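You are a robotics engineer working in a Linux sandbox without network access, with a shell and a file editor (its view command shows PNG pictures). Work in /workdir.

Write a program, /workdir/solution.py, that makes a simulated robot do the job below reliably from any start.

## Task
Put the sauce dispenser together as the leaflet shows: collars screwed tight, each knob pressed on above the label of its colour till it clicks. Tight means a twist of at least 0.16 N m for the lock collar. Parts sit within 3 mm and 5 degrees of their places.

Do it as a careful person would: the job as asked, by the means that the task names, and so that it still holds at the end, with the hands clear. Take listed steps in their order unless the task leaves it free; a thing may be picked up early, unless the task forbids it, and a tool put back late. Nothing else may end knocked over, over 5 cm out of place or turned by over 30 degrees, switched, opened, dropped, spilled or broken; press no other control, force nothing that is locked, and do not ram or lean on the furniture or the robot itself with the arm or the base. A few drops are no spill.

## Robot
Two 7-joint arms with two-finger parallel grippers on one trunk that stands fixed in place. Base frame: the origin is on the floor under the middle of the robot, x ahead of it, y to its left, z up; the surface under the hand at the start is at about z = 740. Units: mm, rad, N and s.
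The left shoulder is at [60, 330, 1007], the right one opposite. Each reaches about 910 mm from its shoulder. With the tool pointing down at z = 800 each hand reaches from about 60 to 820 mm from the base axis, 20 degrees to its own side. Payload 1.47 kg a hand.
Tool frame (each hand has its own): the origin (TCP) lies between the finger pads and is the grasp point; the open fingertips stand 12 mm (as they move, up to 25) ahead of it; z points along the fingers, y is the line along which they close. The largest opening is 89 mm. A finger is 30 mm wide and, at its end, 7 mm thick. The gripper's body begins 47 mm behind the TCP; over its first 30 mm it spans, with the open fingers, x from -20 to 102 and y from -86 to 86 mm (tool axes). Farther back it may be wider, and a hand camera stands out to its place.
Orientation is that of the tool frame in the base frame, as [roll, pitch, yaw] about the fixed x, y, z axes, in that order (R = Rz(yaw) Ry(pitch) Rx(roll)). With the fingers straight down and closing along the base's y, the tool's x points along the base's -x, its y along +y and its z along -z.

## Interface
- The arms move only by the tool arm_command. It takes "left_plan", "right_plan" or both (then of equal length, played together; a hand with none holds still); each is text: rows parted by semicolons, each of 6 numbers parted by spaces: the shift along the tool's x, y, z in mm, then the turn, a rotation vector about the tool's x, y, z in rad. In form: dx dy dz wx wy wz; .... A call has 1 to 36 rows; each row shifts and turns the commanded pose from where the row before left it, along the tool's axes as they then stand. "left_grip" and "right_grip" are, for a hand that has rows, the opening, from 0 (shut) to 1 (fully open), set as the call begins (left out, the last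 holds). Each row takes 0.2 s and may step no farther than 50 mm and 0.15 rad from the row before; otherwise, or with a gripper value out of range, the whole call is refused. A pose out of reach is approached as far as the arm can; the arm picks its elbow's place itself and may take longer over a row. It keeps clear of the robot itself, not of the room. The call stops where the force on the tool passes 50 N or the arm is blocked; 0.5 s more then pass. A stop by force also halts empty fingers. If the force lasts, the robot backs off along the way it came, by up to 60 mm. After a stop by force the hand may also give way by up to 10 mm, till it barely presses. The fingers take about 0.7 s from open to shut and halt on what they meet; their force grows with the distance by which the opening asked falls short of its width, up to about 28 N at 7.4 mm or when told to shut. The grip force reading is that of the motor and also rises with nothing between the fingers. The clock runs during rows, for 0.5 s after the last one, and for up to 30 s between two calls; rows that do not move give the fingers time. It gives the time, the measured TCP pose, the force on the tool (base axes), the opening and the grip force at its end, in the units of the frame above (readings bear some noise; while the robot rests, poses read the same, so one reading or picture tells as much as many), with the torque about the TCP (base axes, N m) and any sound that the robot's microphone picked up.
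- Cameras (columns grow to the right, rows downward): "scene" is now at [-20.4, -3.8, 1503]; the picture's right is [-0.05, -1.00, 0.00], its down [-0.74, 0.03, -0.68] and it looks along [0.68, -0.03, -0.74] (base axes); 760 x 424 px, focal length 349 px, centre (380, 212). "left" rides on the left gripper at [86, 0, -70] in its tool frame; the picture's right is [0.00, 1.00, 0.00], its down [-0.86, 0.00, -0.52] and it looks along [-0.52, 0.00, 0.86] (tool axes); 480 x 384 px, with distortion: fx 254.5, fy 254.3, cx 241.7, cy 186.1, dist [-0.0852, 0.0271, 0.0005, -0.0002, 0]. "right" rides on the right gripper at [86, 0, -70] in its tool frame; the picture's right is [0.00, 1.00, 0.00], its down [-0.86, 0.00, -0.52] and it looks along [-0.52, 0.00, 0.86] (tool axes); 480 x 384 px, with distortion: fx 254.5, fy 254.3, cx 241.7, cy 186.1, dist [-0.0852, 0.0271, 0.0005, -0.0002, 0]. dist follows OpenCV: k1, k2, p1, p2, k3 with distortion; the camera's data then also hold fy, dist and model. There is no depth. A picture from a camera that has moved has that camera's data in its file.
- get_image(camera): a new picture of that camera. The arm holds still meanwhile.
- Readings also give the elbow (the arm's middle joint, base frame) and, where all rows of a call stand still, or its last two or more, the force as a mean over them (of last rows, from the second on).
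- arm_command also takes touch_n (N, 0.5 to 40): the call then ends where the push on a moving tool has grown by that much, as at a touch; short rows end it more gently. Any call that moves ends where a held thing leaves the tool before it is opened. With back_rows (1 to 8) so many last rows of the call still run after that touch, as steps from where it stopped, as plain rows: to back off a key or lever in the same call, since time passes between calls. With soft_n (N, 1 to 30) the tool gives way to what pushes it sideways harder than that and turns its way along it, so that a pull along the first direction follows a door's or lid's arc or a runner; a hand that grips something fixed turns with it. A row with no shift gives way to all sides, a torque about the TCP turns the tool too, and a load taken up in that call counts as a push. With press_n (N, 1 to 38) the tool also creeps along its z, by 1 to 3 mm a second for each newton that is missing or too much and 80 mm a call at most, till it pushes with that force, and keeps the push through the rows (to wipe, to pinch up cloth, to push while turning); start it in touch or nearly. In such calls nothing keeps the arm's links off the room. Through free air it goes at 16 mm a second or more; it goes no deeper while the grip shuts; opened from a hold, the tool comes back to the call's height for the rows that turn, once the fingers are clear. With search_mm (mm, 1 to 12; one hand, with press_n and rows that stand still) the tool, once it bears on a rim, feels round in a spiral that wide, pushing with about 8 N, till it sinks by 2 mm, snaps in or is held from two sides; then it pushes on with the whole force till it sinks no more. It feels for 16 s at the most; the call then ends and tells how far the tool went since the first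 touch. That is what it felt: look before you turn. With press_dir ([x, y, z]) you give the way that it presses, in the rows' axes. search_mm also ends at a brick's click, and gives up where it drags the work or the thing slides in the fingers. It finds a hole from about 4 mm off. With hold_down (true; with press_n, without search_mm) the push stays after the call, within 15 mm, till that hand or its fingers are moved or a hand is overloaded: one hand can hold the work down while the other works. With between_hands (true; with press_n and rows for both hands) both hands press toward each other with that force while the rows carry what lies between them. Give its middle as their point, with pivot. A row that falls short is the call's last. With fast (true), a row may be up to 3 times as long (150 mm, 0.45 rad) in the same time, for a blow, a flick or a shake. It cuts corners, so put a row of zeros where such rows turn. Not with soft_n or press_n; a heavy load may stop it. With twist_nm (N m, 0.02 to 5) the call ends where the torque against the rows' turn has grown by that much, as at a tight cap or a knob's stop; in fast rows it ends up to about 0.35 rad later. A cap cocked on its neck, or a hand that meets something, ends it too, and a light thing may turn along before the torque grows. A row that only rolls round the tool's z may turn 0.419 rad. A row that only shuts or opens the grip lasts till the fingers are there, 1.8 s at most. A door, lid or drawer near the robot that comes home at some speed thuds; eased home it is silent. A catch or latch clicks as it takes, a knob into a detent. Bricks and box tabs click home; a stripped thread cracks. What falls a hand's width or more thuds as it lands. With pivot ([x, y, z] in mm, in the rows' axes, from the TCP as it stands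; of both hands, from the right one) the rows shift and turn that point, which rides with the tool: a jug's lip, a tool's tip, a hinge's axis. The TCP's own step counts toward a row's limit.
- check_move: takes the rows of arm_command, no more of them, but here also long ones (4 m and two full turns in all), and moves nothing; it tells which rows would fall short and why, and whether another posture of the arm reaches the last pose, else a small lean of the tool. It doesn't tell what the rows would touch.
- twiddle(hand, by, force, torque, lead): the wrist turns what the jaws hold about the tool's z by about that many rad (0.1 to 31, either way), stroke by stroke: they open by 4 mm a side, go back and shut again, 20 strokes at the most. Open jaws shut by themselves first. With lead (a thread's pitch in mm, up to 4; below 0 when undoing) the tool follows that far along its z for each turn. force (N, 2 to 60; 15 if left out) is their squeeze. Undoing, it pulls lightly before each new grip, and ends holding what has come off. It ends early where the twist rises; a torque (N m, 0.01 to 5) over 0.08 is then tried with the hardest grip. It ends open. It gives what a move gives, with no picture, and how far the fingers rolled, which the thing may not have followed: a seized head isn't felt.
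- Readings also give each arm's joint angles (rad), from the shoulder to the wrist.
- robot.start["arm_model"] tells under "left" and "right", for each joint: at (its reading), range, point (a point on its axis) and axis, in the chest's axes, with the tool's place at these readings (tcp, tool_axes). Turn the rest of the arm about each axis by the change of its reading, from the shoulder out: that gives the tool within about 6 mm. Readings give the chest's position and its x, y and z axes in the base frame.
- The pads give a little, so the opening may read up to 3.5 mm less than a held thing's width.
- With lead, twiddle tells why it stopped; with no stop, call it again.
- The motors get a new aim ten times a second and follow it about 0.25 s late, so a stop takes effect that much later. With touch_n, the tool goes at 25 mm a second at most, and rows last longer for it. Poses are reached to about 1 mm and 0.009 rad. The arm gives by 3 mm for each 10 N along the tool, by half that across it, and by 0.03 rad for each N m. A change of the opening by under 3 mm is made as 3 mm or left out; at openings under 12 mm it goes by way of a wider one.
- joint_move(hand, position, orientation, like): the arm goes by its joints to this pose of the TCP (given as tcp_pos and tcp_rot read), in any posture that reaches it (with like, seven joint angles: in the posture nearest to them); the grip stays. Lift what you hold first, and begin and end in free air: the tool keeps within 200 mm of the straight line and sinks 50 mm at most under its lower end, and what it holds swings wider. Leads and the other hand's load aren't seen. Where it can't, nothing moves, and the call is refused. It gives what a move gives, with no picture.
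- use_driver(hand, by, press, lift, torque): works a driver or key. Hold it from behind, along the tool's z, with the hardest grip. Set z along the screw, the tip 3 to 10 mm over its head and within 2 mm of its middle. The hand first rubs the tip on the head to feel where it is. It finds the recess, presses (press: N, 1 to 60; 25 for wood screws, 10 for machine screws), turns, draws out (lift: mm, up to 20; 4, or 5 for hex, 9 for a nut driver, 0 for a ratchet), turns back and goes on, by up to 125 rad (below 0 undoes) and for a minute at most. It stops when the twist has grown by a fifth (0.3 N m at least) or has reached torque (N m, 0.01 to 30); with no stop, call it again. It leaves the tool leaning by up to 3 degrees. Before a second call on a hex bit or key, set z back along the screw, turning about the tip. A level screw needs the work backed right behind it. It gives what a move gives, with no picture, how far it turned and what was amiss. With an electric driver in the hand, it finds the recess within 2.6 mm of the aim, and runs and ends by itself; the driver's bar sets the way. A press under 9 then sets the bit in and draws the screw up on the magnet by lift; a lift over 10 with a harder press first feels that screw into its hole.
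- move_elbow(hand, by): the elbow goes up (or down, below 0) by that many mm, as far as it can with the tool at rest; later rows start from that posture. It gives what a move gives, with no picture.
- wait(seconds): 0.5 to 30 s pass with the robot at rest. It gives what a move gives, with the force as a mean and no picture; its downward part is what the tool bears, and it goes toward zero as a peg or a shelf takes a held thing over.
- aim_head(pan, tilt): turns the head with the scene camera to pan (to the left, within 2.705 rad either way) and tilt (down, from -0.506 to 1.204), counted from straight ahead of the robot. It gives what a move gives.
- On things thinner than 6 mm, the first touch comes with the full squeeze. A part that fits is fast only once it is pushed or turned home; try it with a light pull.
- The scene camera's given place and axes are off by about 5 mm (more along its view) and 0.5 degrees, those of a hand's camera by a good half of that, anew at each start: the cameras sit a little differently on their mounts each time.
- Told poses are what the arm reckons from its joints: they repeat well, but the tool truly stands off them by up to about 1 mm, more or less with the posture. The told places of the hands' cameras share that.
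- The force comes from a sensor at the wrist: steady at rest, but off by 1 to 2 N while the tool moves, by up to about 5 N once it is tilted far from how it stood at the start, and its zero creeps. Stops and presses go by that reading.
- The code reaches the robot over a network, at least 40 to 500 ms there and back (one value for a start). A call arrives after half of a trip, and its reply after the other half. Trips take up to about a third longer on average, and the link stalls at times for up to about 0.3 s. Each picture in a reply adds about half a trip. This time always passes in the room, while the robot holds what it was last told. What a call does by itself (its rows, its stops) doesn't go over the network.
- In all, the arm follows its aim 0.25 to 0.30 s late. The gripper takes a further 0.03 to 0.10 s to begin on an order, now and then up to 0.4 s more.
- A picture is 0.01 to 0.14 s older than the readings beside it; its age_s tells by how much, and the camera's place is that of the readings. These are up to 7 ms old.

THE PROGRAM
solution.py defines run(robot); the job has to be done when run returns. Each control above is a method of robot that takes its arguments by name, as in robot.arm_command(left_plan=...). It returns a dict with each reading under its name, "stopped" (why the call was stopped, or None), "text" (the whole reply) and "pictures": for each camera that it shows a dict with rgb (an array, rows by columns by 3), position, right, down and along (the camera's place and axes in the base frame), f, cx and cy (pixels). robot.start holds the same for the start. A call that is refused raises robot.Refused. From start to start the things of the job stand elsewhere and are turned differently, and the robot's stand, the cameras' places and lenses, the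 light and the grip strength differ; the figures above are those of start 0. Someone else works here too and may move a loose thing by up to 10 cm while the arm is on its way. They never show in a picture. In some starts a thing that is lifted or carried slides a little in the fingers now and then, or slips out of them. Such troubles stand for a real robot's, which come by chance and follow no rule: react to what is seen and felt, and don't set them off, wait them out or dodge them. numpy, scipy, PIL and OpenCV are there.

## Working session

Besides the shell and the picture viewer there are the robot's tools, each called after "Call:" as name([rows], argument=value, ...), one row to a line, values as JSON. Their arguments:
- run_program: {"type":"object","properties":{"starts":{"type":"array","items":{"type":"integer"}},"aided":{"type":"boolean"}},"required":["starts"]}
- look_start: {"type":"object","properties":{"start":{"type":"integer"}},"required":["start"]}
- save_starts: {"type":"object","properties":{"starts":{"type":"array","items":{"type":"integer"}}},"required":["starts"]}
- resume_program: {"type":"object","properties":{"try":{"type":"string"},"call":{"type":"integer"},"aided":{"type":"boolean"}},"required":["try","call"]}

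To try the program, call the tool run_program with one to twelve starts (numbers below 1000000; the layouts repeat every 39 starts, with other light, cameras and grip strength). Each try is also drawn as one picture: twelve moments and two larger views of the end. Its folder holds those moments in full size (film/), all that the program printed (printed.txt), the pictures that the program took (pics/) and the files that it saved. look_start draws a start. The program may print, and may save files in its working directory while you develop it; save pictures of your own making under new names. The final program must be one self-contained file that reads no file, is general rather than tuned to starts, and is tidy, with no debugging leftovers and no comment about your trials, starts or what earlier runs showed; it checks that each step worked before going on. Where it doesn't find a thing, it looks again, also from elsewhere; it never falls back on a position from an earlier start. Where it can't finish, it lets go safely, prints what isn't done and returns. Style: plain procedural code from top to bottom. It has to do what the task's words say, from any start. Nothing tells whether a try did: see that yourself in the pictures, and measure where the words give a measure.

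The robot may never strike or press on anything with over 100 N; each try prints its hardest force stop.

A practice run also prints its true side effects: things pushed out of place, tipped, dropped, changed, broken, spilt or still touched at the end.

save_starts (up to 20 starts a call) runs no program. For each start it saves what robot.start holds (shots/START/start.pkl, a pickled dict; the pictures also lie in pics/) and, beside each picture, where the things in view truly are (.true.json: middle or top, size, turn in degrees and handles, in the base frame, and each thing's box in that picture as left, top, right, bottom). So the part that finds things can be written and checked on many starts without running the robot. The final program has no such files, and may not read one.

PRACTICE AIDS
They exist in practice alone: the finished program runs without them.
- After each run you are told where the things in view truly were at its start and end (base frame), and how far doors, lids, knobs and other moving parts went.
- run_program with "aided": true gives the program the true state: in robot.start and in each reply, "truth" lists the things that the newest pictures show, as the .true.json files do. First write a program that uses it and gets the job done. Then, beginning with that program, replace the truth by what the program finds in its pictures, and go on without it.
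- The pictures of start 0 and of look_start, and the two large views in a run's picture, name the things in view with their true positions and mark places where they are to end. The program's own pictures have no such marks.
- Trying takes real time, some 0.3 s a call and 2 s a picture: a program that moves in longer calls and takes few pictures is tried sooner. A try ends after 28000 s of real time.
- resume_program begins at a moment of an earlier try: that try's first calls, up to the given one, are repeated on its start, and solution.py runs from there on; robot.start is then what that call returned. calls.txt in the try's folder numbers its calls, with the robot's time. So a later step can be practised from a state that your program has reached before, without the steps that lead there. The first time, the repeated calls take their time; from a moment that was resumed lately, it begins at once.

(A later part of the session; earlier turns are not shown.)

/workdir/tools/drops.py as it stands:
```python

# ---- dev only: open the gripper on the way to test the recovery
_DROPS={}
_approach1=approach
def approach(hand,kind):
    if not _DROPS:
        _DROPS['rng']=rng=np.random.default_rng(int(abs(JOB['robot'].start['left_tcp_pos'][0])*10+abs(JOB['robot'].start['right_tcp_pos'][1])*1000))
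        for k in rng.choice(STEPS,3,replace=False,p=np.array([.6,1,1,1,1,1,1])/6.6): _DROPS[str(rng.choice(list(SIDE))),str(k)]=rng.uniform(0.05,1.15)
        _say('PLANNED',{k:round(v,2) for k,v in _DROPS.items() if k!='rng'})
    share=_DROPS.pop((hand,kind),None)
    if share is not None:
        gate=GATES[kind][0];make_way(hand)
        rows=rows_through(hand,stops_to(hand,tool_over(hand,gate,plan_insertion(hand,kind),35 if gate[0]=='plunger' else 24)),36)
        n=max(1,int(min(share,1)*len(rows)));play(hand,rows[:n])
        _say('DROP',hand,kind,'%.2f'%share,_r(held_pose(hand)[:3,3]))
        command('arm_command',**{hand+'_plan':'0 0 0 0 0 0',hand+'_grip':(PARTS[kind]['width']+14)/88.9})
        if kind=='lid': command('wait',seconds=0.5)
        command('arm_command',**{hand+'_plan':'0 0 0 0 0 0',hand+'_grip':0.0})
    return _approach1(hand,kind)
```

Call:
run_program(starts=[7,1,4,11,13,15,18,24], aided=true)

```text
start 7: the program ran to its end; ended at 1516 s after 910 calls; force stops 3, the hardest at 71 N; side effects: none; picture: runs/024_start7/film.png
truly, at the start (base frame, mm): sauce dispenser middle [562.0, -29.0, 784.0], turned 145.0 degrees; spout lid middle [661.0, 268.0, 777.0], turned -90.0 degrees; pump barrel middle [710.0, 155.0, 799.0], turned -90.0 degrees; valve ball middle [470.0, 354.0, 748.0], turned 92.0 degrees; pump spring middle [576.0, 163.0, 764.0], turned 106.0 degrees; pump plunger middle [635.0, 155.0, 791.0], turned -90.0 degrees; spout lid middle [661.0, -328.0, 777.0], turned -90.0 degrees; pump barrel middle [710.0, -215.0, 799.0], turned -90.0 degrees; valve ball middle [462.0, -340.0, 748.0], turned 111.0 degrees; pump spring middle [565.0, -210.0, 764.0], turned -90.0 degrees; pump plunger middle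 [500.0, -191.0, 791.0], turned -75.0 degrees; lock collar middle [534.0, 376.0, 748.0], turned -1.0 degrees; red pump knob middle [399.0, 367.0, 751.0], turned 129.0 degrees; lock collar middle [516.0, -257.0, 752.0], turned 5.0 degrees; yellow pump knob middle [530.0, -360.0, 755.0], turned -90.0 degrees
truly, at the end (base frame, mm): sauce dispenser middle [540.0, -32.0, 784.0], turned 145.0 degrees; spout lid middle [597.0, -55.0, 854.0], turned 145.0 degrees; pump barrel middle [590.0, -68.0, 812.0], turned 55.0 degrees; pump plunger middle [590.0, -69.0, 874.0], turned -112.0 degrees; spout lid middle [501.0, 15.0, 854.0], turned 145.0 degrees; pump barrel middle [494.0, 3.0, 812.0], turned -125.0 degrees; pump plunger middle [495.0, 4.0, 874.0], turned -51.0 degrees; lock collar middle [534.0, 376.0, 748.0], turned -1.0 degrees; red pump knob middle [399.0, 367.0, 751.0], turned 129.0 degrees; lock collar middle [516.0, -257.0, 752.0], turned 5.0 degrees; yellow pump knob middle [530.0, -360.0, 755.0], turned -90.0 degrees; teal t-shirt middle [706.0, 467.0, 786.0], its own corners (two of the hem, then the upper outer ends) [[707.0, 371.0, 749.0], [688.0, 479.0, 746.0], [834.0, 378.0, 756.0], [638.0, 402.0, 745.0]], the middle of its top edge [751.0, 574.0, 748.0], 12% lying open; red napkin middle [573.0, -545.0, 765.0], its own corners [[520.0, -453.0, 746.0], [520.0, -598.0, 747.0], [600.0, -637.0, 789.0], [634.0, -457.0, 746.0]], 35% lying open; cane basket middle [545.0, -528.0, 760.0], turned -90.0 degrees; laundry basket middle [729.0, 472.0, 782.0], turned -96.0 degrees; second pump tray middle [620.0, -285.0, 753.0], turned -90.0 degrees
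red pump: the barrel slipped out of the fingers
red pump: the barrel does not go in
red pump: the barrel does not go in
red pump: the barrel is not seen in its place
red pump: the barrel is not seen in its place
yellow pump: the spring slipped out of the fingers
yellow pump: the jaws did not close on the collar
yellow pump: the jaws did not close on the collar
yellow pump: the arm did not get where it was sent: stopped in row 5 (left hand): the force on the tool passed its limit at 50 N (the readings are from after the stop); the commanded pose is now the measured one
yellow pump: the arm did not get where it was sent: stopped in row 1 (left hand): the force on the tool passed its limit at 71 N (the readings are from after the stop); the commanded pose is now the measured one
yellow pump: the arm did not get where it was sent: stopped in row 1 (left hand): the force on the tool passed its limit at 71 N (the readings are from after the stop); the commanded pose is now the measured one
yellow pump: the jaws did not close on the collar
Stopped: the collar of the yellow pump could not be fitted
Not done: collar (left hand), collar (right hand), knob (left hand), knob (right hand)
done 10 of 14, 910 calls, sim 1516 s, real 2910 s

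start 1: the program ran to its end; ended at 551 s after 347 calls; force stops 0; side effects: none; picture: runs/024_start1/film.png
truly, at the start (base frame, mm): sauce dispenser middle [532.0, -30.0, 784.0], turned -142.0 degrees; spout lid middle [667.0, 270.0, 777.0], turned -91.0 degrees; pump barrel middle [714.0, 156.0, 799.0], turned -91.0 degrees; valve ball middle [559.0, 282.0, 752.0], turned -112.0 degrees; pump spring middle [591.0, 153.0, 764.0], turned 138.0 degrees; pump plunger middle [639.0, 158.0, 791.0], turned -91.0 degrees; spout lid middle [661.0, -328.0, 777.0], turned -90.0 degrees; pump barrel middle [710.0, -215.0, 799.0], turned -90.0 degrees; valve ball middle [443.0, -264.0, 748.0], turned -43.0 degrees; pump spring middle [581.0, -194.0, 764.0], turned -68.0 degrees; pump plunger middle [635.0, -215.0, 791.0], turned -90.0 degrees; lock collar middle [452.0, 396.0, 748.0], turned -123.0 degrees; red pump knob middle [398.0, 266.0, 751.0], turned 177.0 degrees; lock collar middle [439.0, -370.0, 748.0], turned 92.0 degrees; yellow pump knob middle [541.0, -278.0, 755.0], turned 176.0 degrees; second pump tray middle [620.0, -285.0, 753.0], turned -90.0 degrees
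truly, at the end (base frame, mm): sauce dispenser middle [532.0, -30.0, 784.0], turned -142.0 degrees; spout lid middle [571.0, 17.0, 854.0], turned -142.0 degrees; pump barrel middle [715.0, 207.0, 763.0], turned 130.0 degrees; valve ball middle [581.0, 7.0, 756.0], turned -134.0 degrees; pump spring middle [591.0, 153.0, 764.0], turned 138.0 degrees; pump plunger middle [639.0, 158.0, 791.0], turned -91.0 degrees; spout lid middle [477.0, -55.0, 854.0], turned -142.0 degrees; pump barrel middle [486.0, -67.0, 812.0], turned -142.0 degrees; valve ball middle [443.0, -264.0, 748.0], turned -43.0 degrees; pump spring middle [581.0, -194.0, 764.0], turned -68.0 degrees; pump plunger middle [635.0, -215.0, 791.0], turned -90.0 degrees; lock collar middle [452.0, 396.0, 748.0], turned -123.0 degrees; red pump knob middle [398.0, 266.0, 751.0], turned 177.0 degrees; lock collar middle [439.0, -370.0, 748.0], turned 92.0 degrees; yellow pump knob middle [541.0, -278.0, 755.0], turned 176.0 degrees; red napkin middle [573.0, -545.0, 765.0], its own corners [[520.0, -453.0, 746.0], [520.0, -598.0, 747.0], [600.0, -637.0, 789.0], [634.0, -457.0, 746.0]], 35% lying open
red pump: the barrel slipped out of the fingers
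red pump: the barrel is not where it was
red pump: the barrel is not where it was
red pump: the ball is not seen in its place
red pump: the jaws did not close on the ball
red pump: the jaws did not close on the ball
red pump: there is no room to grip the ball
red pump: the jaws did not close on the ball
red pump: the jaws did not close on the ball
Stopped: the ball of the red pump could not be fitted
Not done: ball (left hand), ball (right hand), spring (left hand), spring (right hand), plunger (left hand), plunger (right hand), collar (left hand), collar (right hand), knob (left hand), knob (right hand)
done 4 of 14, 347 calls, sim 551 s, real 1026 s

start 4: the program ran to its end; ended at 904 s after 560 calls; force stops 0; side effects: none; picture: runs/024_start4/film.png
truly, at the start (base frame, mm): sauce dispenser middle [612.0, 16.0, 784.0], turned -93.0 degrees; spout lid middle [717.0, 318.0, 777.0], turned -92.0 degrees; pump barrel middle [762.0, 203.0, 799.0], turned -92.0 degrees; valve ball middle [590.0, 301.0, 752.0], turned 120.0 degrees; pump spring middle [570.0, 206.0, 764.0], turned 78.0 degrees; pump plunger middle [654.0, 203.0, 791.0], turned -28.0 degrees; spout lid middle [711.0, -278.0, 777.0], turned -90.0 degrees; pump barrel middle [760.0, -165.0, 799.0], turned -90.0 degrees; valve ball middle [514.0, -279.0, 748.0], turned 92.0 degrees; pump spring middle [567.0, -184.0, 764.0], turned -150.0 degrees; pump plunger middle [660.0, -149.0, 791.0], turned -146.0 degrees; lock collar middle [512.0, 253.0, 748.0], turned 47.0 degrees; red pump knob middle [455.0, 357.0, 751.0], turned -107.0 degrees; lock collar middle [496.0, -214.0, 748.0], turned -110.0 degrees; yellow pump knob middle [572.0, -253.0, 755.0], turned -167.0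 degrees; first pump tray middle [675.0, 276.0, 753.0], turned -92.0 degrees
truly, at the end (base frame, mm): sauce dispenser middle [612.0, 16.0, 784.0], turned -93.0 degrees; spout lid middle [600.0, 76.0, 854.0], turned -93.0 degrees; pump barrel middle [614.0, 75.0, 812.0], turned 178.0 degrees; valve ball middle [615.0, 75.0, 773.0], turned 102.0 degrees; pump spring middle [614.0, 75.0, 807.0], turned 87.0 degrees; pump plunger middle [655.0, 202.0, 791.0], turned -26.0 degrees; spout lid middle [595.0, -43.0, 854.0], turned -94.0 degrees; pump barrel middle [610.0, -44.0, 812.0], turned -4.0 degrees; pump plunger middle [611.0, -44.0, 874.0], turned -136.0 degrees; lock collar middle [441.0, 11.0, 748.0], turned -28.0 degrees; red pump knob middle [455.0, 357.0, 751.0], turned -107.0 degrees; lock collar middle [610.0, -44.0, 864.0], turned 0.0 degrees; yellow pump knob middle [572.0, -253.0, 755.0], turned -167.0 degrees; red napkin middle [623.0, -495.0, 765.0], its own corners [[570.0, -403.0, 746.0], [570.0, -548.0, 747.0], [650.0, -587.0, 789.0], [684.0, -407.0, 746.0]], 35% lying open; cane basket middle [595.0, -478.0, 760.0], turned -90.0 degrees; teal t-shirt middle [757.0, 509.0, 788.0], its own corners (two of the hem, then the upper outer ends) [[766.0, 415.0, 748.0], [739.0, 519.0, 746.0], [886.0, 428.0, 756.0], [698.0, 440.0, 745.0]], the middle of its top edge [790.0, 619.0, 749.0], 12% lying open
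yellow pump: the spring slipped out of the fingers
red pump: the plunger slipped out of the fingers
red pump: the place for the collar is not to be seen
red pump: the place for the collar is not to be seen
red pump: the place for the collar is not to be seen
red pump: the place for the collar is not to be seen
red pump: the place for the collar is not to be seen
red pump: the place for the collar is not to be seen
Stopped: the collar of the red pump could not be fitted
Not done: collar (left hand), knob (left hand), knob (right hand)
done 11 of 14, 560 calls, sim 904 s, real 1883 s

start 11: the program ran to its end; ended at 740 s after 436 calls; force stops 0; side effects: none; picture: runs/024_start11/film.png
truly, at the start (base frame, mm): sauce dispenser middle [635.0, -30.0, 784.0], turned -90.0 degrees; spout lid middle [711.0, 268.0, 777.0], turned -90.0 degrees; pump barrel middle [623.0, 135.0, 799.0], turned -134.0 degrees; valve ball middle [497.0, 319.0, 748.0], turned 2.0 degrees; pump spring middle [554.0, 148.0, 764.0], turned 140.0 degrees; pump plunger middle [685.0, 155.0, 791.0], turned -90.0 degrees; spout lid middle [711.0, -328.0, 777.0], turned -90.0 degrees; pump barrel middle [642.0, -195.0, 799.0], turned 153.0 degrees; valve ball middle [505.0, -325.0, 748.0], turned -104.0 degrees; pump spring middle [547.0, -207.0, 764.0], turned 110.0 degrees; pump plunger middle [707.0, -239.0, 791.0], turned -57.0 degrees; lock collar middle [502.0, 264.0, 748.0], turned 107.0 degrees; red pump knob middle [547.0, 361.0, 751.0], turned -42.0 degrees; lock collar middle [488.0, -375.0, 748.0], turned 156.0 degrees; yellow pump knob middle [490.0, -279.0, 751.0], turned 71.0 degrees; second pump tray middle [670.0, -285.0, 753.0], turned -90.0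 degrees
truly, at the end (base frame, mm): sauce dispenser middle [635.0, -30.0, 784.0], turned -90.0 degrees; spout lid middle [620.0, 29.0, 854.0], turned -90.0 degrees; pump barrel middle [623.0, 135.0, 799.0], turned -126.0 degrees; pump spring middle [614.0, 202.0, 764.0], turned 131.0 degrees; spout lid middle [621.0, -89.0, 854.0], turned -90.0 degrees; pump barrel middle [635.0, -88.0, 812.0], turned -180.0 degrees; valve ball middle [505.0, -325.0, 748.0], turned -104.0 degrees; pump spring middle [547.0, -207.0, 764.0], turned 110.0 degrees; pump plunger middle [707.0, -239.0, 791.0], turned -57.0 degrees; lock collar middle [502.0, 264.0, 748.0], turned 107.0 degrees; red pump knob middle [547.0, 361.0, 751.0], turned -42.0 degrees; lock collar middle [488.0, -375.0, 748.0], turned 156.0 degrees; yellow pump knob middle [490.0, -279.0, 751.0], turned 71.0 degrees; red napkin middle [623.0, -545.0, 765.0], its own corners [[570.0, -453.0, 746.0], [570.0, -598.0, 747.0], [650.0, -637.0, 789.0], [684.0, -457.0, 746.0]], 35% lying open; cane basket middle [595.0, -528.0, 760.0], turned -90.0 degrees; teal t-shirt middle [758.0, 459.0, 788.0], its own corners (two of the hem, then the upper outer ends) [[766.0, 365.0, 748.0], [739.0, 469.0, 746.0], [887.0, 378.0, 756.0], [698.0, 390.0, 745.0]], the middle of its top edge [790.0, 569.0, 749.0], 12% lying open
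red pump: the lid slipped out of the fingers
red pump: the barrel slipped out of the fingers
red pump: the ball is not seen in its place
red pump: the jaws did not close on the ball
red pump: the jaws did not close on the ball
red pump: the jaws did not close on the ball
red pump: the jaws did not close on the ball
red pump: the jaws did not close on the ball
Stopped: the ball of the red pump could not be fitted
Not done: ball (left hand), ball (right hand), spring (left hand), spring (right hand), plunger (left hand), plunger (right hand), collar (left hand), collar (right hand), knob (left hand), knob (right hand)
done 4 of 14, 436 calls, sim 740 s, real 1292 s

start 13: the program ran to its end; ended at 822 s after 566 calls; force stops 0; side effects: none; picture: runs/024_start13/film.png
truly, at the start (base frame, mm): sauce dispenser middle [568.0, -86.0, 784.0], turned -31.0 degrees; spout lid middle [711.0, 218.0, 777.0], turned -90.0 degrees; pump barrel middle [760.0, 105.0, 799.0], turned -90.0 degrees; valve ball middle [573.0, 243.0, 752.0], turned 110.0 degrees; pump spring middle [615.0, 100.0, 764.0], turned -90.0 degrees; pump plunger middle [685.0, 105.0, 791.0], turned -90.0 degrees; spout lid middle [711.0, -378.0, 777.0], turned -90.0 degrees; pump barrel middle [760.0, -265.0, 799.0], turned -90.0 degrees; valve ball middle [572.0, -405.0, 752.0], turned 46.0 degrees; pump spring middle [550.0, -249.0, 764.0], turned -76.0 degrees; pump plunger middle [685.0, -265.0, 791.0], turned -90.0 degrees; lock collar middle [610.0, 190.0, 752.0], turned -90.0 degrees; red pump knob middle [576.0, 337.0, 751.0], turned -171.0 degrees; lock collar middle [610.0, -350.0, 752.0], turned -90.0 degrees; yellow pump knob middle [512.0, -342.0, 751.0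], turned -39.0 degrees; first pump tray middle [670.0, 175.0, 753.0], turned -90.0 degrees
truly, at the end (base frame, mm): sauce dispenser middle [568.0, -86.0, 784.0], turned -31.0 degrees; spout lid middle [508.0, -68.0, 854.0], turned -32.0 degrees; pump barrel middle [516.0, -56.0, 812.0], turned -122.0 degrees; pump plunger middle [516.0, -56.0, 874.0], turned -118.0 degrees; spout lid middle [611.0, -129.0, 854.0], turned -32.0 degrees; pump barrel middle [619.0, -117.0, 812.0], turned 58.0 degrees; lock collar middle [516.0, -56.0, 864.0], turned -152.0 degrees; red pump knob middle [516.0, -56.0, 924.0], turned -51.0 degrees; lock collar middle [619.0, -117.0, 864.0], turned 86.0 degrees; yellow pump knob middle [620.0, -117.0, 924.0], turned -24.0 degrees; red napkin middle [623.0, -595.0, 765.0], its own corners [[570.0, -503.0, 746.0], [570.0, -648.0, 747.0], [650.0, -687.0, 789.0], [684.0, -507.0, 746.0]], 35% lying open; cane basket middle [595.0, -578.0, 760.0], turned -90.0 degrees; teal t-shirt middle [758.0, 409.0, 788.0], its own corners (two of the hem, then the upper outer ends) [[766.0, 315.0, 748.0], [739.0, 419.0, 746.0], [887.0, 328.0, 756.0], [698.0, 340.0, 745.0]], the middle of its top edge [790.0, 519.0, 749.0], 12% lying open; second pump tray middle [670.0, -335.0, 753.0], turned -90.0 degrees; laundry basket middle [780.0, 417.0, 782.0], turned -90.0 degrees; first pump tray middle [670.0, 175.0, 753.0], turned -90.0 degrees
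yellow pump: the jaws did not close on the spring
yellow pump: the spring slipped out of the fingers
red pump: the plunger is not seen in its place
red pump: the collar slipped out of the fingers
The dispenser is assembled.
done 14 of 14, 566 calls, sim 822 s, real 1783 s

start 15: the program ran to its end; ended at 472 s after 349 calls; force stops 0; side effects: none; picture: runs/024_start15/film.png
truly, at the start (base frame, mm): sauce dispenser middle [582.0, -64.0, 784.0], turned 12.0 degrees; spout lid middle [711.0, 218.0, 777.0], turned -90.0 degrees; pump barrel middle [566.0, 93.0, 799.0], turned 100.0 degrees; valve ball middle [453.0, 236.0, 748.0], turned 124.0 degrees; pump spring middle [700.0, 131.0, 764.0], turned -30.0 degrees; pump plunger middle [658.0, 132.0, 791.0], turned 178.0 degrees; spout lid middle [711.0, -378.0, 777.0], turned -90.0 degrees; pump barrel middle [760.0, -265.0, 799.0], turned -90.0 degrees; valve ball middle [588.0, -346.0, 752.0], turned -30.0 degrees; pump spring middle [580.0, -253.0, 764.0], turned 134.0 degrees; pump plunger middle [650.0, -251.0, 791.0], turned 47.0 degrees; lock collar middle [565.0, 341.0, 748.0], turned -108.0 degrees; red pump knob middle [553.0, 244.0, 755.0], turned 144.0 degrees; lock collar middle [491.0, -309.0, 748.0], turned -63.0 degrees; yellow pump knob middle [498.0, -387.0, 751.0], turned -45.0 degrees; second pump tray middle [670.0, -335.0, 753.0], turned -90.0 degrees
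truly, at the end (base frame, mm): sauce dispenser middle [582.0, -64.0, 784.0], turned 12.0 degrees; spout lid middle [528.0, -91.0, 854.0], turned 12.0 degrees; pump barrel middle [525.0, -77.0, 812.0], turned 102.0 degrees; valve ball middle [526.0, -77.0, 773.0], turned 91.0 degrees; pump spring middle [700.0, 131.0, 764.0], turned -30.0 degrees; pump plunger middle [658.0, 132.0, 791.0], turned 178.0 degrees; spout lid middle [644.0, -66.0, 854.0], turned 12.0 degrees; pump barrel middle [761.0, -264.0, 799.0], turned -96.0 degrees; pump spring middle [580.0, -253.0, 764.0], turned 134.0 degrees; pump plunger middle [650.0, -251.0, 791.0], turned 47.0 degrees; lock collar middle [565.0, 341.0, 748.0], turned -108.0 degrees; red pump knob middle [553.0, 244.0, 755.0], turned 144.0 degrees; lock collar middle [491.0, -309.0, 748.0], turned -63.0 degrees; yellow pump knob middle [498.0, -387.0, 751.0], turned -45.0 degrees; red napkin middle [623.0, -595.0, 765.0], its own corners [[570.0, -503.0, 746.0], [570.0, -648.0, 747.0], [650.0, -687.0, 789.0], [684.0, -507.0, 746.0]], 35% lying open; cane basket middle [595.0, -578.0, 760.0], turned -90.0 degrees
yellow pump: the barrel slipped out of the fingers
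yellow pump: the barrel is not where it was
yellow pump: the place for the ball is not to be seen
yellow pump: the place for the ball is not to be seen
yellow pump: the place for the ball is not to be seen
yellow pump: the place for the ball is not to be seen
yellow pump: the ball is not seen in its place
yellow pump: the jaws did not close on the ball
Stopped: the ball of the yellow pump could not be fitted
Not done: ball (right hand), spring (left hand), spring (right hand), plunger (left hand), plunger (right hand), collar (left hand), collar (right hand), knob (left hand), knob (right hand)
done 5 of 14, 349 calls, sim 472 s, real 957 s

start 18: the program ran to its end; ended at 774 s after 567 calls; force stops 0; side effects: none; picture: runs/024_start18/film.png
truly, at the start (base frame, mm): sauce dispenser middle [697.0, -127.0, 784.0], turned -94.0 degrees; spout lid middle [761.0, 168.0, 777.0], turned -90.0 degrees; pump barrel middle [612.0, 53.0, 799.0], turned -65.0 degrees; valve ball middle [519.0, 145.0, 748.0], turned -73.0 degrees; pump spring middle [760.0, 32.0, 764.0], turned 69.0 degrees; pump plunger middle [714.0, 78.0, 791.0], turned 134.0 degrees; spout lid middle [761.0, -428.0, 777.0], turned -90.0 degrees; pump barrel middle [810.0, -315.0, 799.0], turned -90.0 degrees; valve ball middle [617.0, -398.0, 752.0], turned -106.0 degrees; pump spring middle [665.0, -310.0, 764.0], turned -90.0 degrees; pump plunger middle [623.0, -306.0, 791.0], turned 156.0 degrees; lock collar middle [625.0, 310.0, 748.0], turned -76.0 degrees; red pump knob middle [561.0, 199.0, 751.0], turned -55.0 degrees; lock collar middle [619.0, -451.0, 752.0], turned 43.0 degrees; yellow pump knob middle [536.0, -425.0, 751.0], turned 151.0 degrees; second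 pump tray middle [720.0, -385.0, 753.0], turned -90.0 degrees
truly, at the end (base frame, mm): sauce dispenser middle [578.0, -128.0, 784.0], turned -94.0 degrees; spout lid middle [568.0, -68.0, 854.0], turned -94.0 degrees; pump barrel middle [584.0, -70.0, 812.0], turned -94.0 degrees; pump plunger middle [584.0, -71.0, 874.0], turned 115.0 degrees; spout lid middle [559.0, -185.0, 854.0], turned -94.0 degrees; pump barrel middle [574.0, -186.0, 812.0], turned -94.0 degrees; pump plunger middle [594.0, -231.0, 879.0], turned 172.0 degrees; lock collar middle [625.0, 310.0, 748.0], turned -76.0 degrees; red pump knob middle [561.0, 199.0, 751.0], turned -55.0 degrees; lock collar middle [460.0, -310.0, 748.0], turned 162.0 degrees; yellow pump knob middle [536.0, -425.0, 751.0], turned 151.0 degrees; cane basket middle [645.0, -628.0, 760.0], turned -90.0 degrees; red napkin middle [673.0, -645.0, 765.0], its own corners [[620.0, -553.0, 746.0], [620.0, -698.0, 747.0], [699.0, -738.0, 789.0], [734.0, -557.0, 746.0]], 35% lying open; second pump tray middle [720.0, -385.0, 753.0], turned -90.0 degrees; teal t-shirt middle [808.0, 359.0, 788.0], its own corners (two of the hem, then the upper outer ends) [[816.0, 265.0, 748.0], [789.0, 369.0, 746.0], [937.0, 278.0, 756.0], [748.0, 290.0, 745.0]], the middle of its top edge [840.0, 469.0, 749.0], 12% lying open; laundry basket middle [830.0, 367.0, 782.0], turned -90.0 degrees
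red pump: the ball slipped out of the fingers
yellow pump: the plunger slipped out of the fingers
yellow pump: the collar slipped out of the fingers
yellow pump: the place for the collar is not to be seen
yellow pump: the place for the collar is not to be seen
yellow pump: the place for the collar is not to be seen
yellow pump: the place for the collar is not to be seen
yellow pump: the place for the collar is not to be seen
Stopped: the collar of the yellow pump could not be fitted
Not done: collar (left hand), collar (right hand), knob (left hand), knob (right hand)
done 10 of 14, 567 calls, sim 774 s, real 1575 s

start 24: the program ran to its end; ended at 382 s after 238 calls; force stops 0; side effects: none; picture: runs/024_start24/film.png
truly, at the start (base frame, mm): sauce dispenser middle [622.0, 71.0, 784.0], turned -91.0 degrees; spout lid middle [712.0, 372.0, 777.0], turned -90.0 degrees; pump barrel middle [762.0, 259.0, 799.0], turned -90.0 degrees; valve ball middle [559.0, 332.0, 752.0], turned 165.0 degrees; pump spring middle [549.0, 235.0, 764.0], turned 139.0 degrees; pump plunger middle [663.0, 238.0, 791.0], turned 148.0 degrees; spout lid middle [711.0, -228.0, 777.0], turned -90.0 degrees; pump barrel middle [760.0, -115.0, 799.0], turned -90.0 degrees; valve ball middle [547.0, -180.0, 752.0], turned -163.0 degrees; pump spring middle [640.0, -117.0, 764.0], turned 127.0 degrees; pump plunger middle [556.0, -105.0, 791.0], turned -123.0 degrees; lock collar middle [478.0, 385.0, 748.0], turned 162.0 degrees; red pump knob middle [594.0, 506.0, 751.0], turned -104.0 degrees; lock collar middle [574.0, -269.0, 752.0], turned 86.0 degrees; yellow pump knob middle [493.0, -277.0, 751.0], turned 99.0 degrees; second pump tray middle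 [670.0, -185.0, 753.0], turned -90.0 degrees
truly, at the end (base frame, mm): sauce dispenser middle [622.0, 71.0, 784.0], turned -91.0 degrees; spout lid middle [609.0, 131.0, 854.0], turned -91.0 degrees; pump barrel middle [622.0, 104.0, 874.0], turned 178.0 degrees; valve ball middle [559.0, 332.0, 752.0], turned 165.0 degrees; pump spring middle [549.0, 235.0, 764.0], turned 139.0 degrees; pump plunger middle [663.0, 238.0, 791.0], turned 148.0 degrees; spout lid middle [607.0, 13.0, 854.0], turned -91.0 degrees; pump barrel middle [621.0, 13.0, 812.0], turned -2.0 degrees; valve ball middle [547.0, -180.0, 752.0], turned -163.0 degrees; pump spring middle [640.0, -117.0, 764.0], turned 127.0 degrees; pump plunger middle [556.0, -105.0, 791.0], turned -123.0 degrees; lock collar middle [478.0, 385.0, 748.0], turned 162.0 degrees; red pump knob middle [594.0, 506.0, 751.0], turned -104.0 degrees; lock collar middle [574.0, -269.0, 752.0], turned 86.0 degrees; yellow pump knob middle [493.0, -277.0, 751.0], turned 99.0 degrees; red napkin middle [623.0, -445.0, 765.0], its own corners [[570.0, -353.0, 746.0], [570.0, -498.0, 747.0], [650.0, -537.0, 789.0], [684.0, -357.0, 746.0]], 35% lying open
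yellow pump: the lid is not where it was
yellow pump: the barrel slipped out of the fingers
red pump: the barrel slipped out of the fingers
Stopped: the barrel of the red pump could not be fitted
Not done: barrel (left hand), ball (left hand), ball (right hand), spring (left hand), spring (right hand), plunger (left hand), plunger (right hand), collar (left hand), collar (right hand), knob (left hand), knob (right hand)
done 3 of 14, 238 calls, sim 382 s, real 709 s
```

```bash
cd /workdir; for s in 11 4 15; do echo "== $s"; grep -A9 -E "DROP (left|right) (barrel|plunger)" runs/024_start$s/log.txt | cut -c1-150 | head -12; done
```

```text
== 11
 260.6 #156 DROP left barrel 0.06 [622.7, 134.7, 797.2]
 266.9 #160 TROUBLE in ('approach', 'left', 'barrel') the barrel slipped out of the fingers
 275.1 #165   seated barrel q 0.45 [635.5, 29.1, 760.2] err [12.2, -106.2, 16.2] yaw 36.6 tilt 0.5/0
 275.1 #165   seated barrel q 0.45 [634.8, 29.2, 760.6] err [11.8, -106.2, 16.6] yaw 36.4 tilt 0.4/0
 275.1 #165   seated barrel q 0.42 [634.9, 29.2, 764.5] err [11.9, -105.9, 20.5] yaw 36.6 tilt 0.1/0
 275.1 #165   seated barrel q 0.42 [634.8, 28.3, 757.6] err [11.8, -106.7, 13.6] yaw 37.2 tilt 0.0/0
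 275.1 #165   check_seat left barrel True
 275.1 #165 DONE left barrel
 275.1 #166 GRASP left ('left', 'ball') [498.0, 319.56, 766.95, -0.02, -0.0, 0.0] tw 0.00 open 24
 280.8 #169   loose ball q 0.61 [496.9, 319.5, 747.9] err [-0.1, 0.5, -0.1] yaw 0.0 tilt 0.0/0
== 4
 424.3 #265 DROP left plunger 0.28 [654.0, 201.8, 846.3]
 424.3 #266 HEARD thud
 429.8 #269 TROUBLE in ('approach', 'left', 'plunger') the plunger slipped out of the fingers
 437.8 #274   seated plunger q 0.59 [614.5, 74.7, 826.5] err [-40.0, -126.8, 83.0] yaw 0.0 tilt 0.8/0
 437.8 #274   seated plunger q 0.45 [614.6, 74.6, 835.6] err [-39.6, -127.6, 92.1] yaw 0.0 tilt 1.0/0
 437.8 #274   seated plunger q 0.50 [614.3, 74.5, 839.3] err [-40.4, -127.7, 95.8] yaw 0.0 tilt 0.4/0
 437.8 #274   seated plunger q 0.60 [614.5, 74.8, 826.9] err [-40.0, -126.8, 83.4] yaw 0.0 tilt 0.7/0
 437.8 #274   seated barrel q 0.75 [613.9, 74.8, 756.0] err [-0.1, -0.2, -1.0] yaw -0.1 tilt 0.0/0
 437.8 #274   check_seat left plunger True
 437.8 #274 DONE left plunger
== 15
 133.3 #85 DROP right barrel 0.09 [758.0, -267.7, 827.2]
 141.0 #89 TROUBLE in ('approach', 'right', 'barrel') the barrel slipped out of the fingers
 149.7 #94   seated barrel q 0.43 [641.7, -52.3, 760.5] err [75.4, -145.2, 16.5] yaw 1.9 tilt 0.4/0
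 149.7 #94   seated barrel q 0.43 [641.7, -52.2, 760.8] err [75.3, -145.2, 16.8] yaw 1.9 tilt 0.4/0
 149.7 #94   seated barrel q 0.35 [641.7, -52.2, 770.2] err [75.0, -144.7, 26.1] yaw 3.1 tilt 0.9/0
 149.7 #94   check_seat right barrel False
 149.7 #95 GRASP right ('right', 'barrel') [640.95, -52.23, 877.97, 0.99, 0.0, -0.01] tw 0.54 open 50
 153.5 #98   loose barrel q 0.18 none
 157.9 #101   loose barrel q 0.26 none
 157.9 #101 TROUBLE in ('measure_from_above',) the barrel is not where it was
```

```bash
cd /workdir; sed -n '/DROP left barrel/,/DONE left barrel/p' runs/024_start7/log.txt | grep -v -E "seated|feel" | cut -c1-135 | awk '!/held barrel/ || (++n%5==1)' | head -40; echo; sed -n '/DONE right plunger/,$p' runs/024_start7/log.txt | grep -v -E "seated|feel" | cut -c1-135 | head -32
```

```text
 263.2 #145 DROP left barrel 1.08 [590.6, -66.7, 857.7]
 267.9 #149 TROUBLE in ('approach', 'left', 'barrel') the barrel slipped out of the fingers
 277.2 #154   check_seat left barrel False
 277.2 #155 GRASP left ('left', 'barrel') [589.49, -65.26, 884.98, -1.18, 0.0, 0.01] tw -0.54 open 50
 282.2 #158   loose barrel q 0.39 [589.3, -65.1, 824.2] err [0.3, 0.9, 0.2] yaw -35.5 tilt 0.3/0
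 291.8 #165   held barrel q 0.34 err [0.4, 1.5, 0.4] yaw -36.4 tilt 0.1/0
 327.4 #190   held barrel q 0.39 err [0.1, 0.6, 0.1] yaw -39.6 tilt 0.4/1
 363.8 #218   held barrel q 0.40 err [-0.2, 2.2, -0.8] yaw -42.5 tilt 2.1/2
 407.8 #253   held barrel q 0.48 err [-0.7, 3.1, -1.1] yaw -35.5 tilt 2.4/2
 407.8 #253 TROUBLE in ('pass_gate', 'left') the barrel does not go in
 407.8 #254 SETDOWN left [457.05, -127.59, 854.57, -0.86, 0.34, 0.0] (0.0, 0.0)
 428.5 #262 GRASP left ('left', 'barrel') [461.19, -132.15, 854.46, -0.86, -0.0, 0.0] tw 0.00 open 50
 434.6 #265   loose barrel q 0.54 [463.8, -133.0, 794.7] err [0.8, 1.0, -0.3] yaw -31.1 tilt 0.0/0
 483.3 #297   held barrel q 0.35 err [0.1, -0.8, -0.0] yaw -30.7 tilt 0.7/1
 527.7 #332   held barrel q 0.35 err [-1.1, -1.4, -0.6] yaw -31.2 tilt 1.3/1
 571.6 #367   held barrel q 0.35 err [0.1, -1.7, -0.8] yaw -28.5 tilt 1.1/0
 580.5 #374 TROUBLE in ('pass_gate', 'left') the barrel does not go in
 580.5 #375 SETDOWN left [621.04, 72.87, 855.02, -0.43, 0.08, 0.0] (0.0, 0.0)
 600.4 #383 GRASP left ('left', 'barrel') [621.07, 70.96, 854.46, -0.43, -0.0, 0.0] tw 0.00 open 50
 605.1 #386   loose barrel q 0.51 [623.1, 72.0, 794.9] err [0.1, 1.0, -0.1] yaw -31.7 tilt 0.0/0
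 650.8 #416   check_seat left barrel False
 660.9 #421   check_seat left barrel False
 660.9 #422 GRASP left ('left', 'barrel') [591.36, -64.59, 883.25, -1.36, -0.0, 0.01] tw -0.72 open 50
 665.6 #425   loose barrel q 0.35 [591.3, -63.5, 823.5] err [0.3, 1.5, -0.5] yaw -22.0 tilt 0.5/0
 678.3 #432   held barrel q 0.34 err [-1.0, 0.6, -0.1] yaw -20.5 tilt 1.0/1
 714.2 #458   held barrel q 0.21 err [-0.4, 0.3, -4.1] yaw -20.0 tilt 0.3/0
 755.6 #488   check_seat left barrel False
 765.8 #493   check_seat left barrel False
 765.8 #494 GRASP left ('left', 'barrel') [592.79, -65.33, 883.54, -1.36, 0.0, 0.01] tw -0.72 open 50
 770.8 #497   loose barrel q 0.47 [593.3, -64.0, 823.7] err [1.3, 1.0, -0.3] yaw -11.2 tilt 0.5/0
 780.8 #504   held barrel q 0.36 err [1.2, 1.1, 0.8] yaw -0.4 tilt 1.0/1
 817.1 #531   held barrel q 0.45 err [0.5, 1.1, -4.4] yaw 0.3 tilt 0.9/2
 834.2 #541   check_seat left barrel True
 834.2 #541 DONE left barrel

1103.5 #710 DONE right plunger
1145.1 #729 POSTURE right True [0.22, 0.2, -0.56, 1.56, 0.11, 1.41, -0.35]
1151.0 #732   inspect ('right', 'collar') [427.9, 117.7, 762.1] False
1155.0 #735   inspect ('right', 'collar') [475.0, 40.9, 854.1] False
1159.8 #738   inspect ('right', 'collar') [624.0, -21.3, 854.1] False
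1201.7 #757   loose collar q 0.27 [629.4, 344.0, 765.1] err [95.4, -32.0, 17.1] yaw 0.0 tilt 102.8/0
1201.7 #757   inspect ('right', 'collar') [626.8, 345.7, 761.6] True
1201.7 #757 SEARCHED ('right', 'collar') True [629.4, 344.0, 765.1] err [95.4, -32.0, 17.1] yaw 0.0 tilt 102.8/0
1204.8 #760   loose collar q 0.26 [629.9, 344.1, 765.2] err [95.9, -31.9, 17.2] yaw 0.0 tilt 102.8/0
1204.8 #760 GRASP right ('right', 'collar') none
1204.8 #761 GRASP left ('right', 'collar') [630.16, 333.84, 781.34, -1.55, -0.3, -0.0] tw -1.56 open 60
1223.5 #768 TROUBLE in ('pick_up',) the jaws did not close on the collar
1265.4 #789   inspect ('right', 'collar') [430.0, 115.2, 762.1] False
1269.9 #792   inspect ('right', 'collar') [473.9, 43.1, 854.2] False
1311.2 #811   loose collar q 0.35 [727.2, 343.2, 761.8] err [193.2, -32.8, 13.8] yaw 0.0 tilt 98.4/0
1311.2 #811   inspect ('right', 'collar') [725.9, 344.0, 767.4] True
1311.2 #811 SEARCHED ('right', 'collar') True [727.2, 343.2, 761.8] err [193.2, -32.8, 13.8] yaw 0.0 tilt 98.4/0
1314.1 #814   loose collar q 0.35 [726.8, 344.2, 761.8] err [192.8, -31.8, 13.8] yaw 0.0 tilt 98.4/0
1314.1 #814 GRASP right ('right', 'collar') none
1314.1 #815 GRASP left ('right', 'collar') [726.58, 334.17, 780.25, -1.58, 0.0, 0.01] tw -1.58 open 60
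1334.2 #823 TROUBLE in ('pick_up',) the jaws did not close on the collar
1372.0 #844   inspect ('right', 'collar') [472.9, 43.5, 854.1] False
1413.8 #863   loose collar q 0.37 [633.7, 344.3, 750.8] err [99.7, -31.7, 2.8] yaw 0.0 tilt 97.6/0
1413.8 #863   inspect ('right', 'collar') [631.7, 345.9, 760.0] True
1413.8 #863 SEARCHED ('right', 'collar') True [633.7, 344.3, 750.8] err [99.7, -31.7, 2.8] yaw 0.0 tilt 97.6/0
1416.6 #866   loose collar q 0.40 [632.3, 344.6, 750.9] err [98.3, -31.4, 2.9] yaw 0.0 tilt 97.6/0
1416.6 #866 GRASP right ('right', 'collar') none
1416.6 #867 GRASP left ('right', 'collar') [632.29, 348.72, 771.54, -1.55, -0.3, -0.0] tw -1.58 open 60
1426.6 #870 STOP stopped in row 5 (left hand): the force on the tool passed its limit at 50 N (the readings are from after the stop); t
1428.5 #870 TROUBLE in ('pick_up',) the arm did not get where it was sent: stopped in row 5 (left hand): the force on the tool passed i
1440.2 #876   loose collar q 0.40 [632.4, 345.1, 751.1] err [98.4, -30.9, 3.1] yaw 0.0 tilt 97.6/0
1440.2 #876 GRASP right ('right', 'collar') none
```

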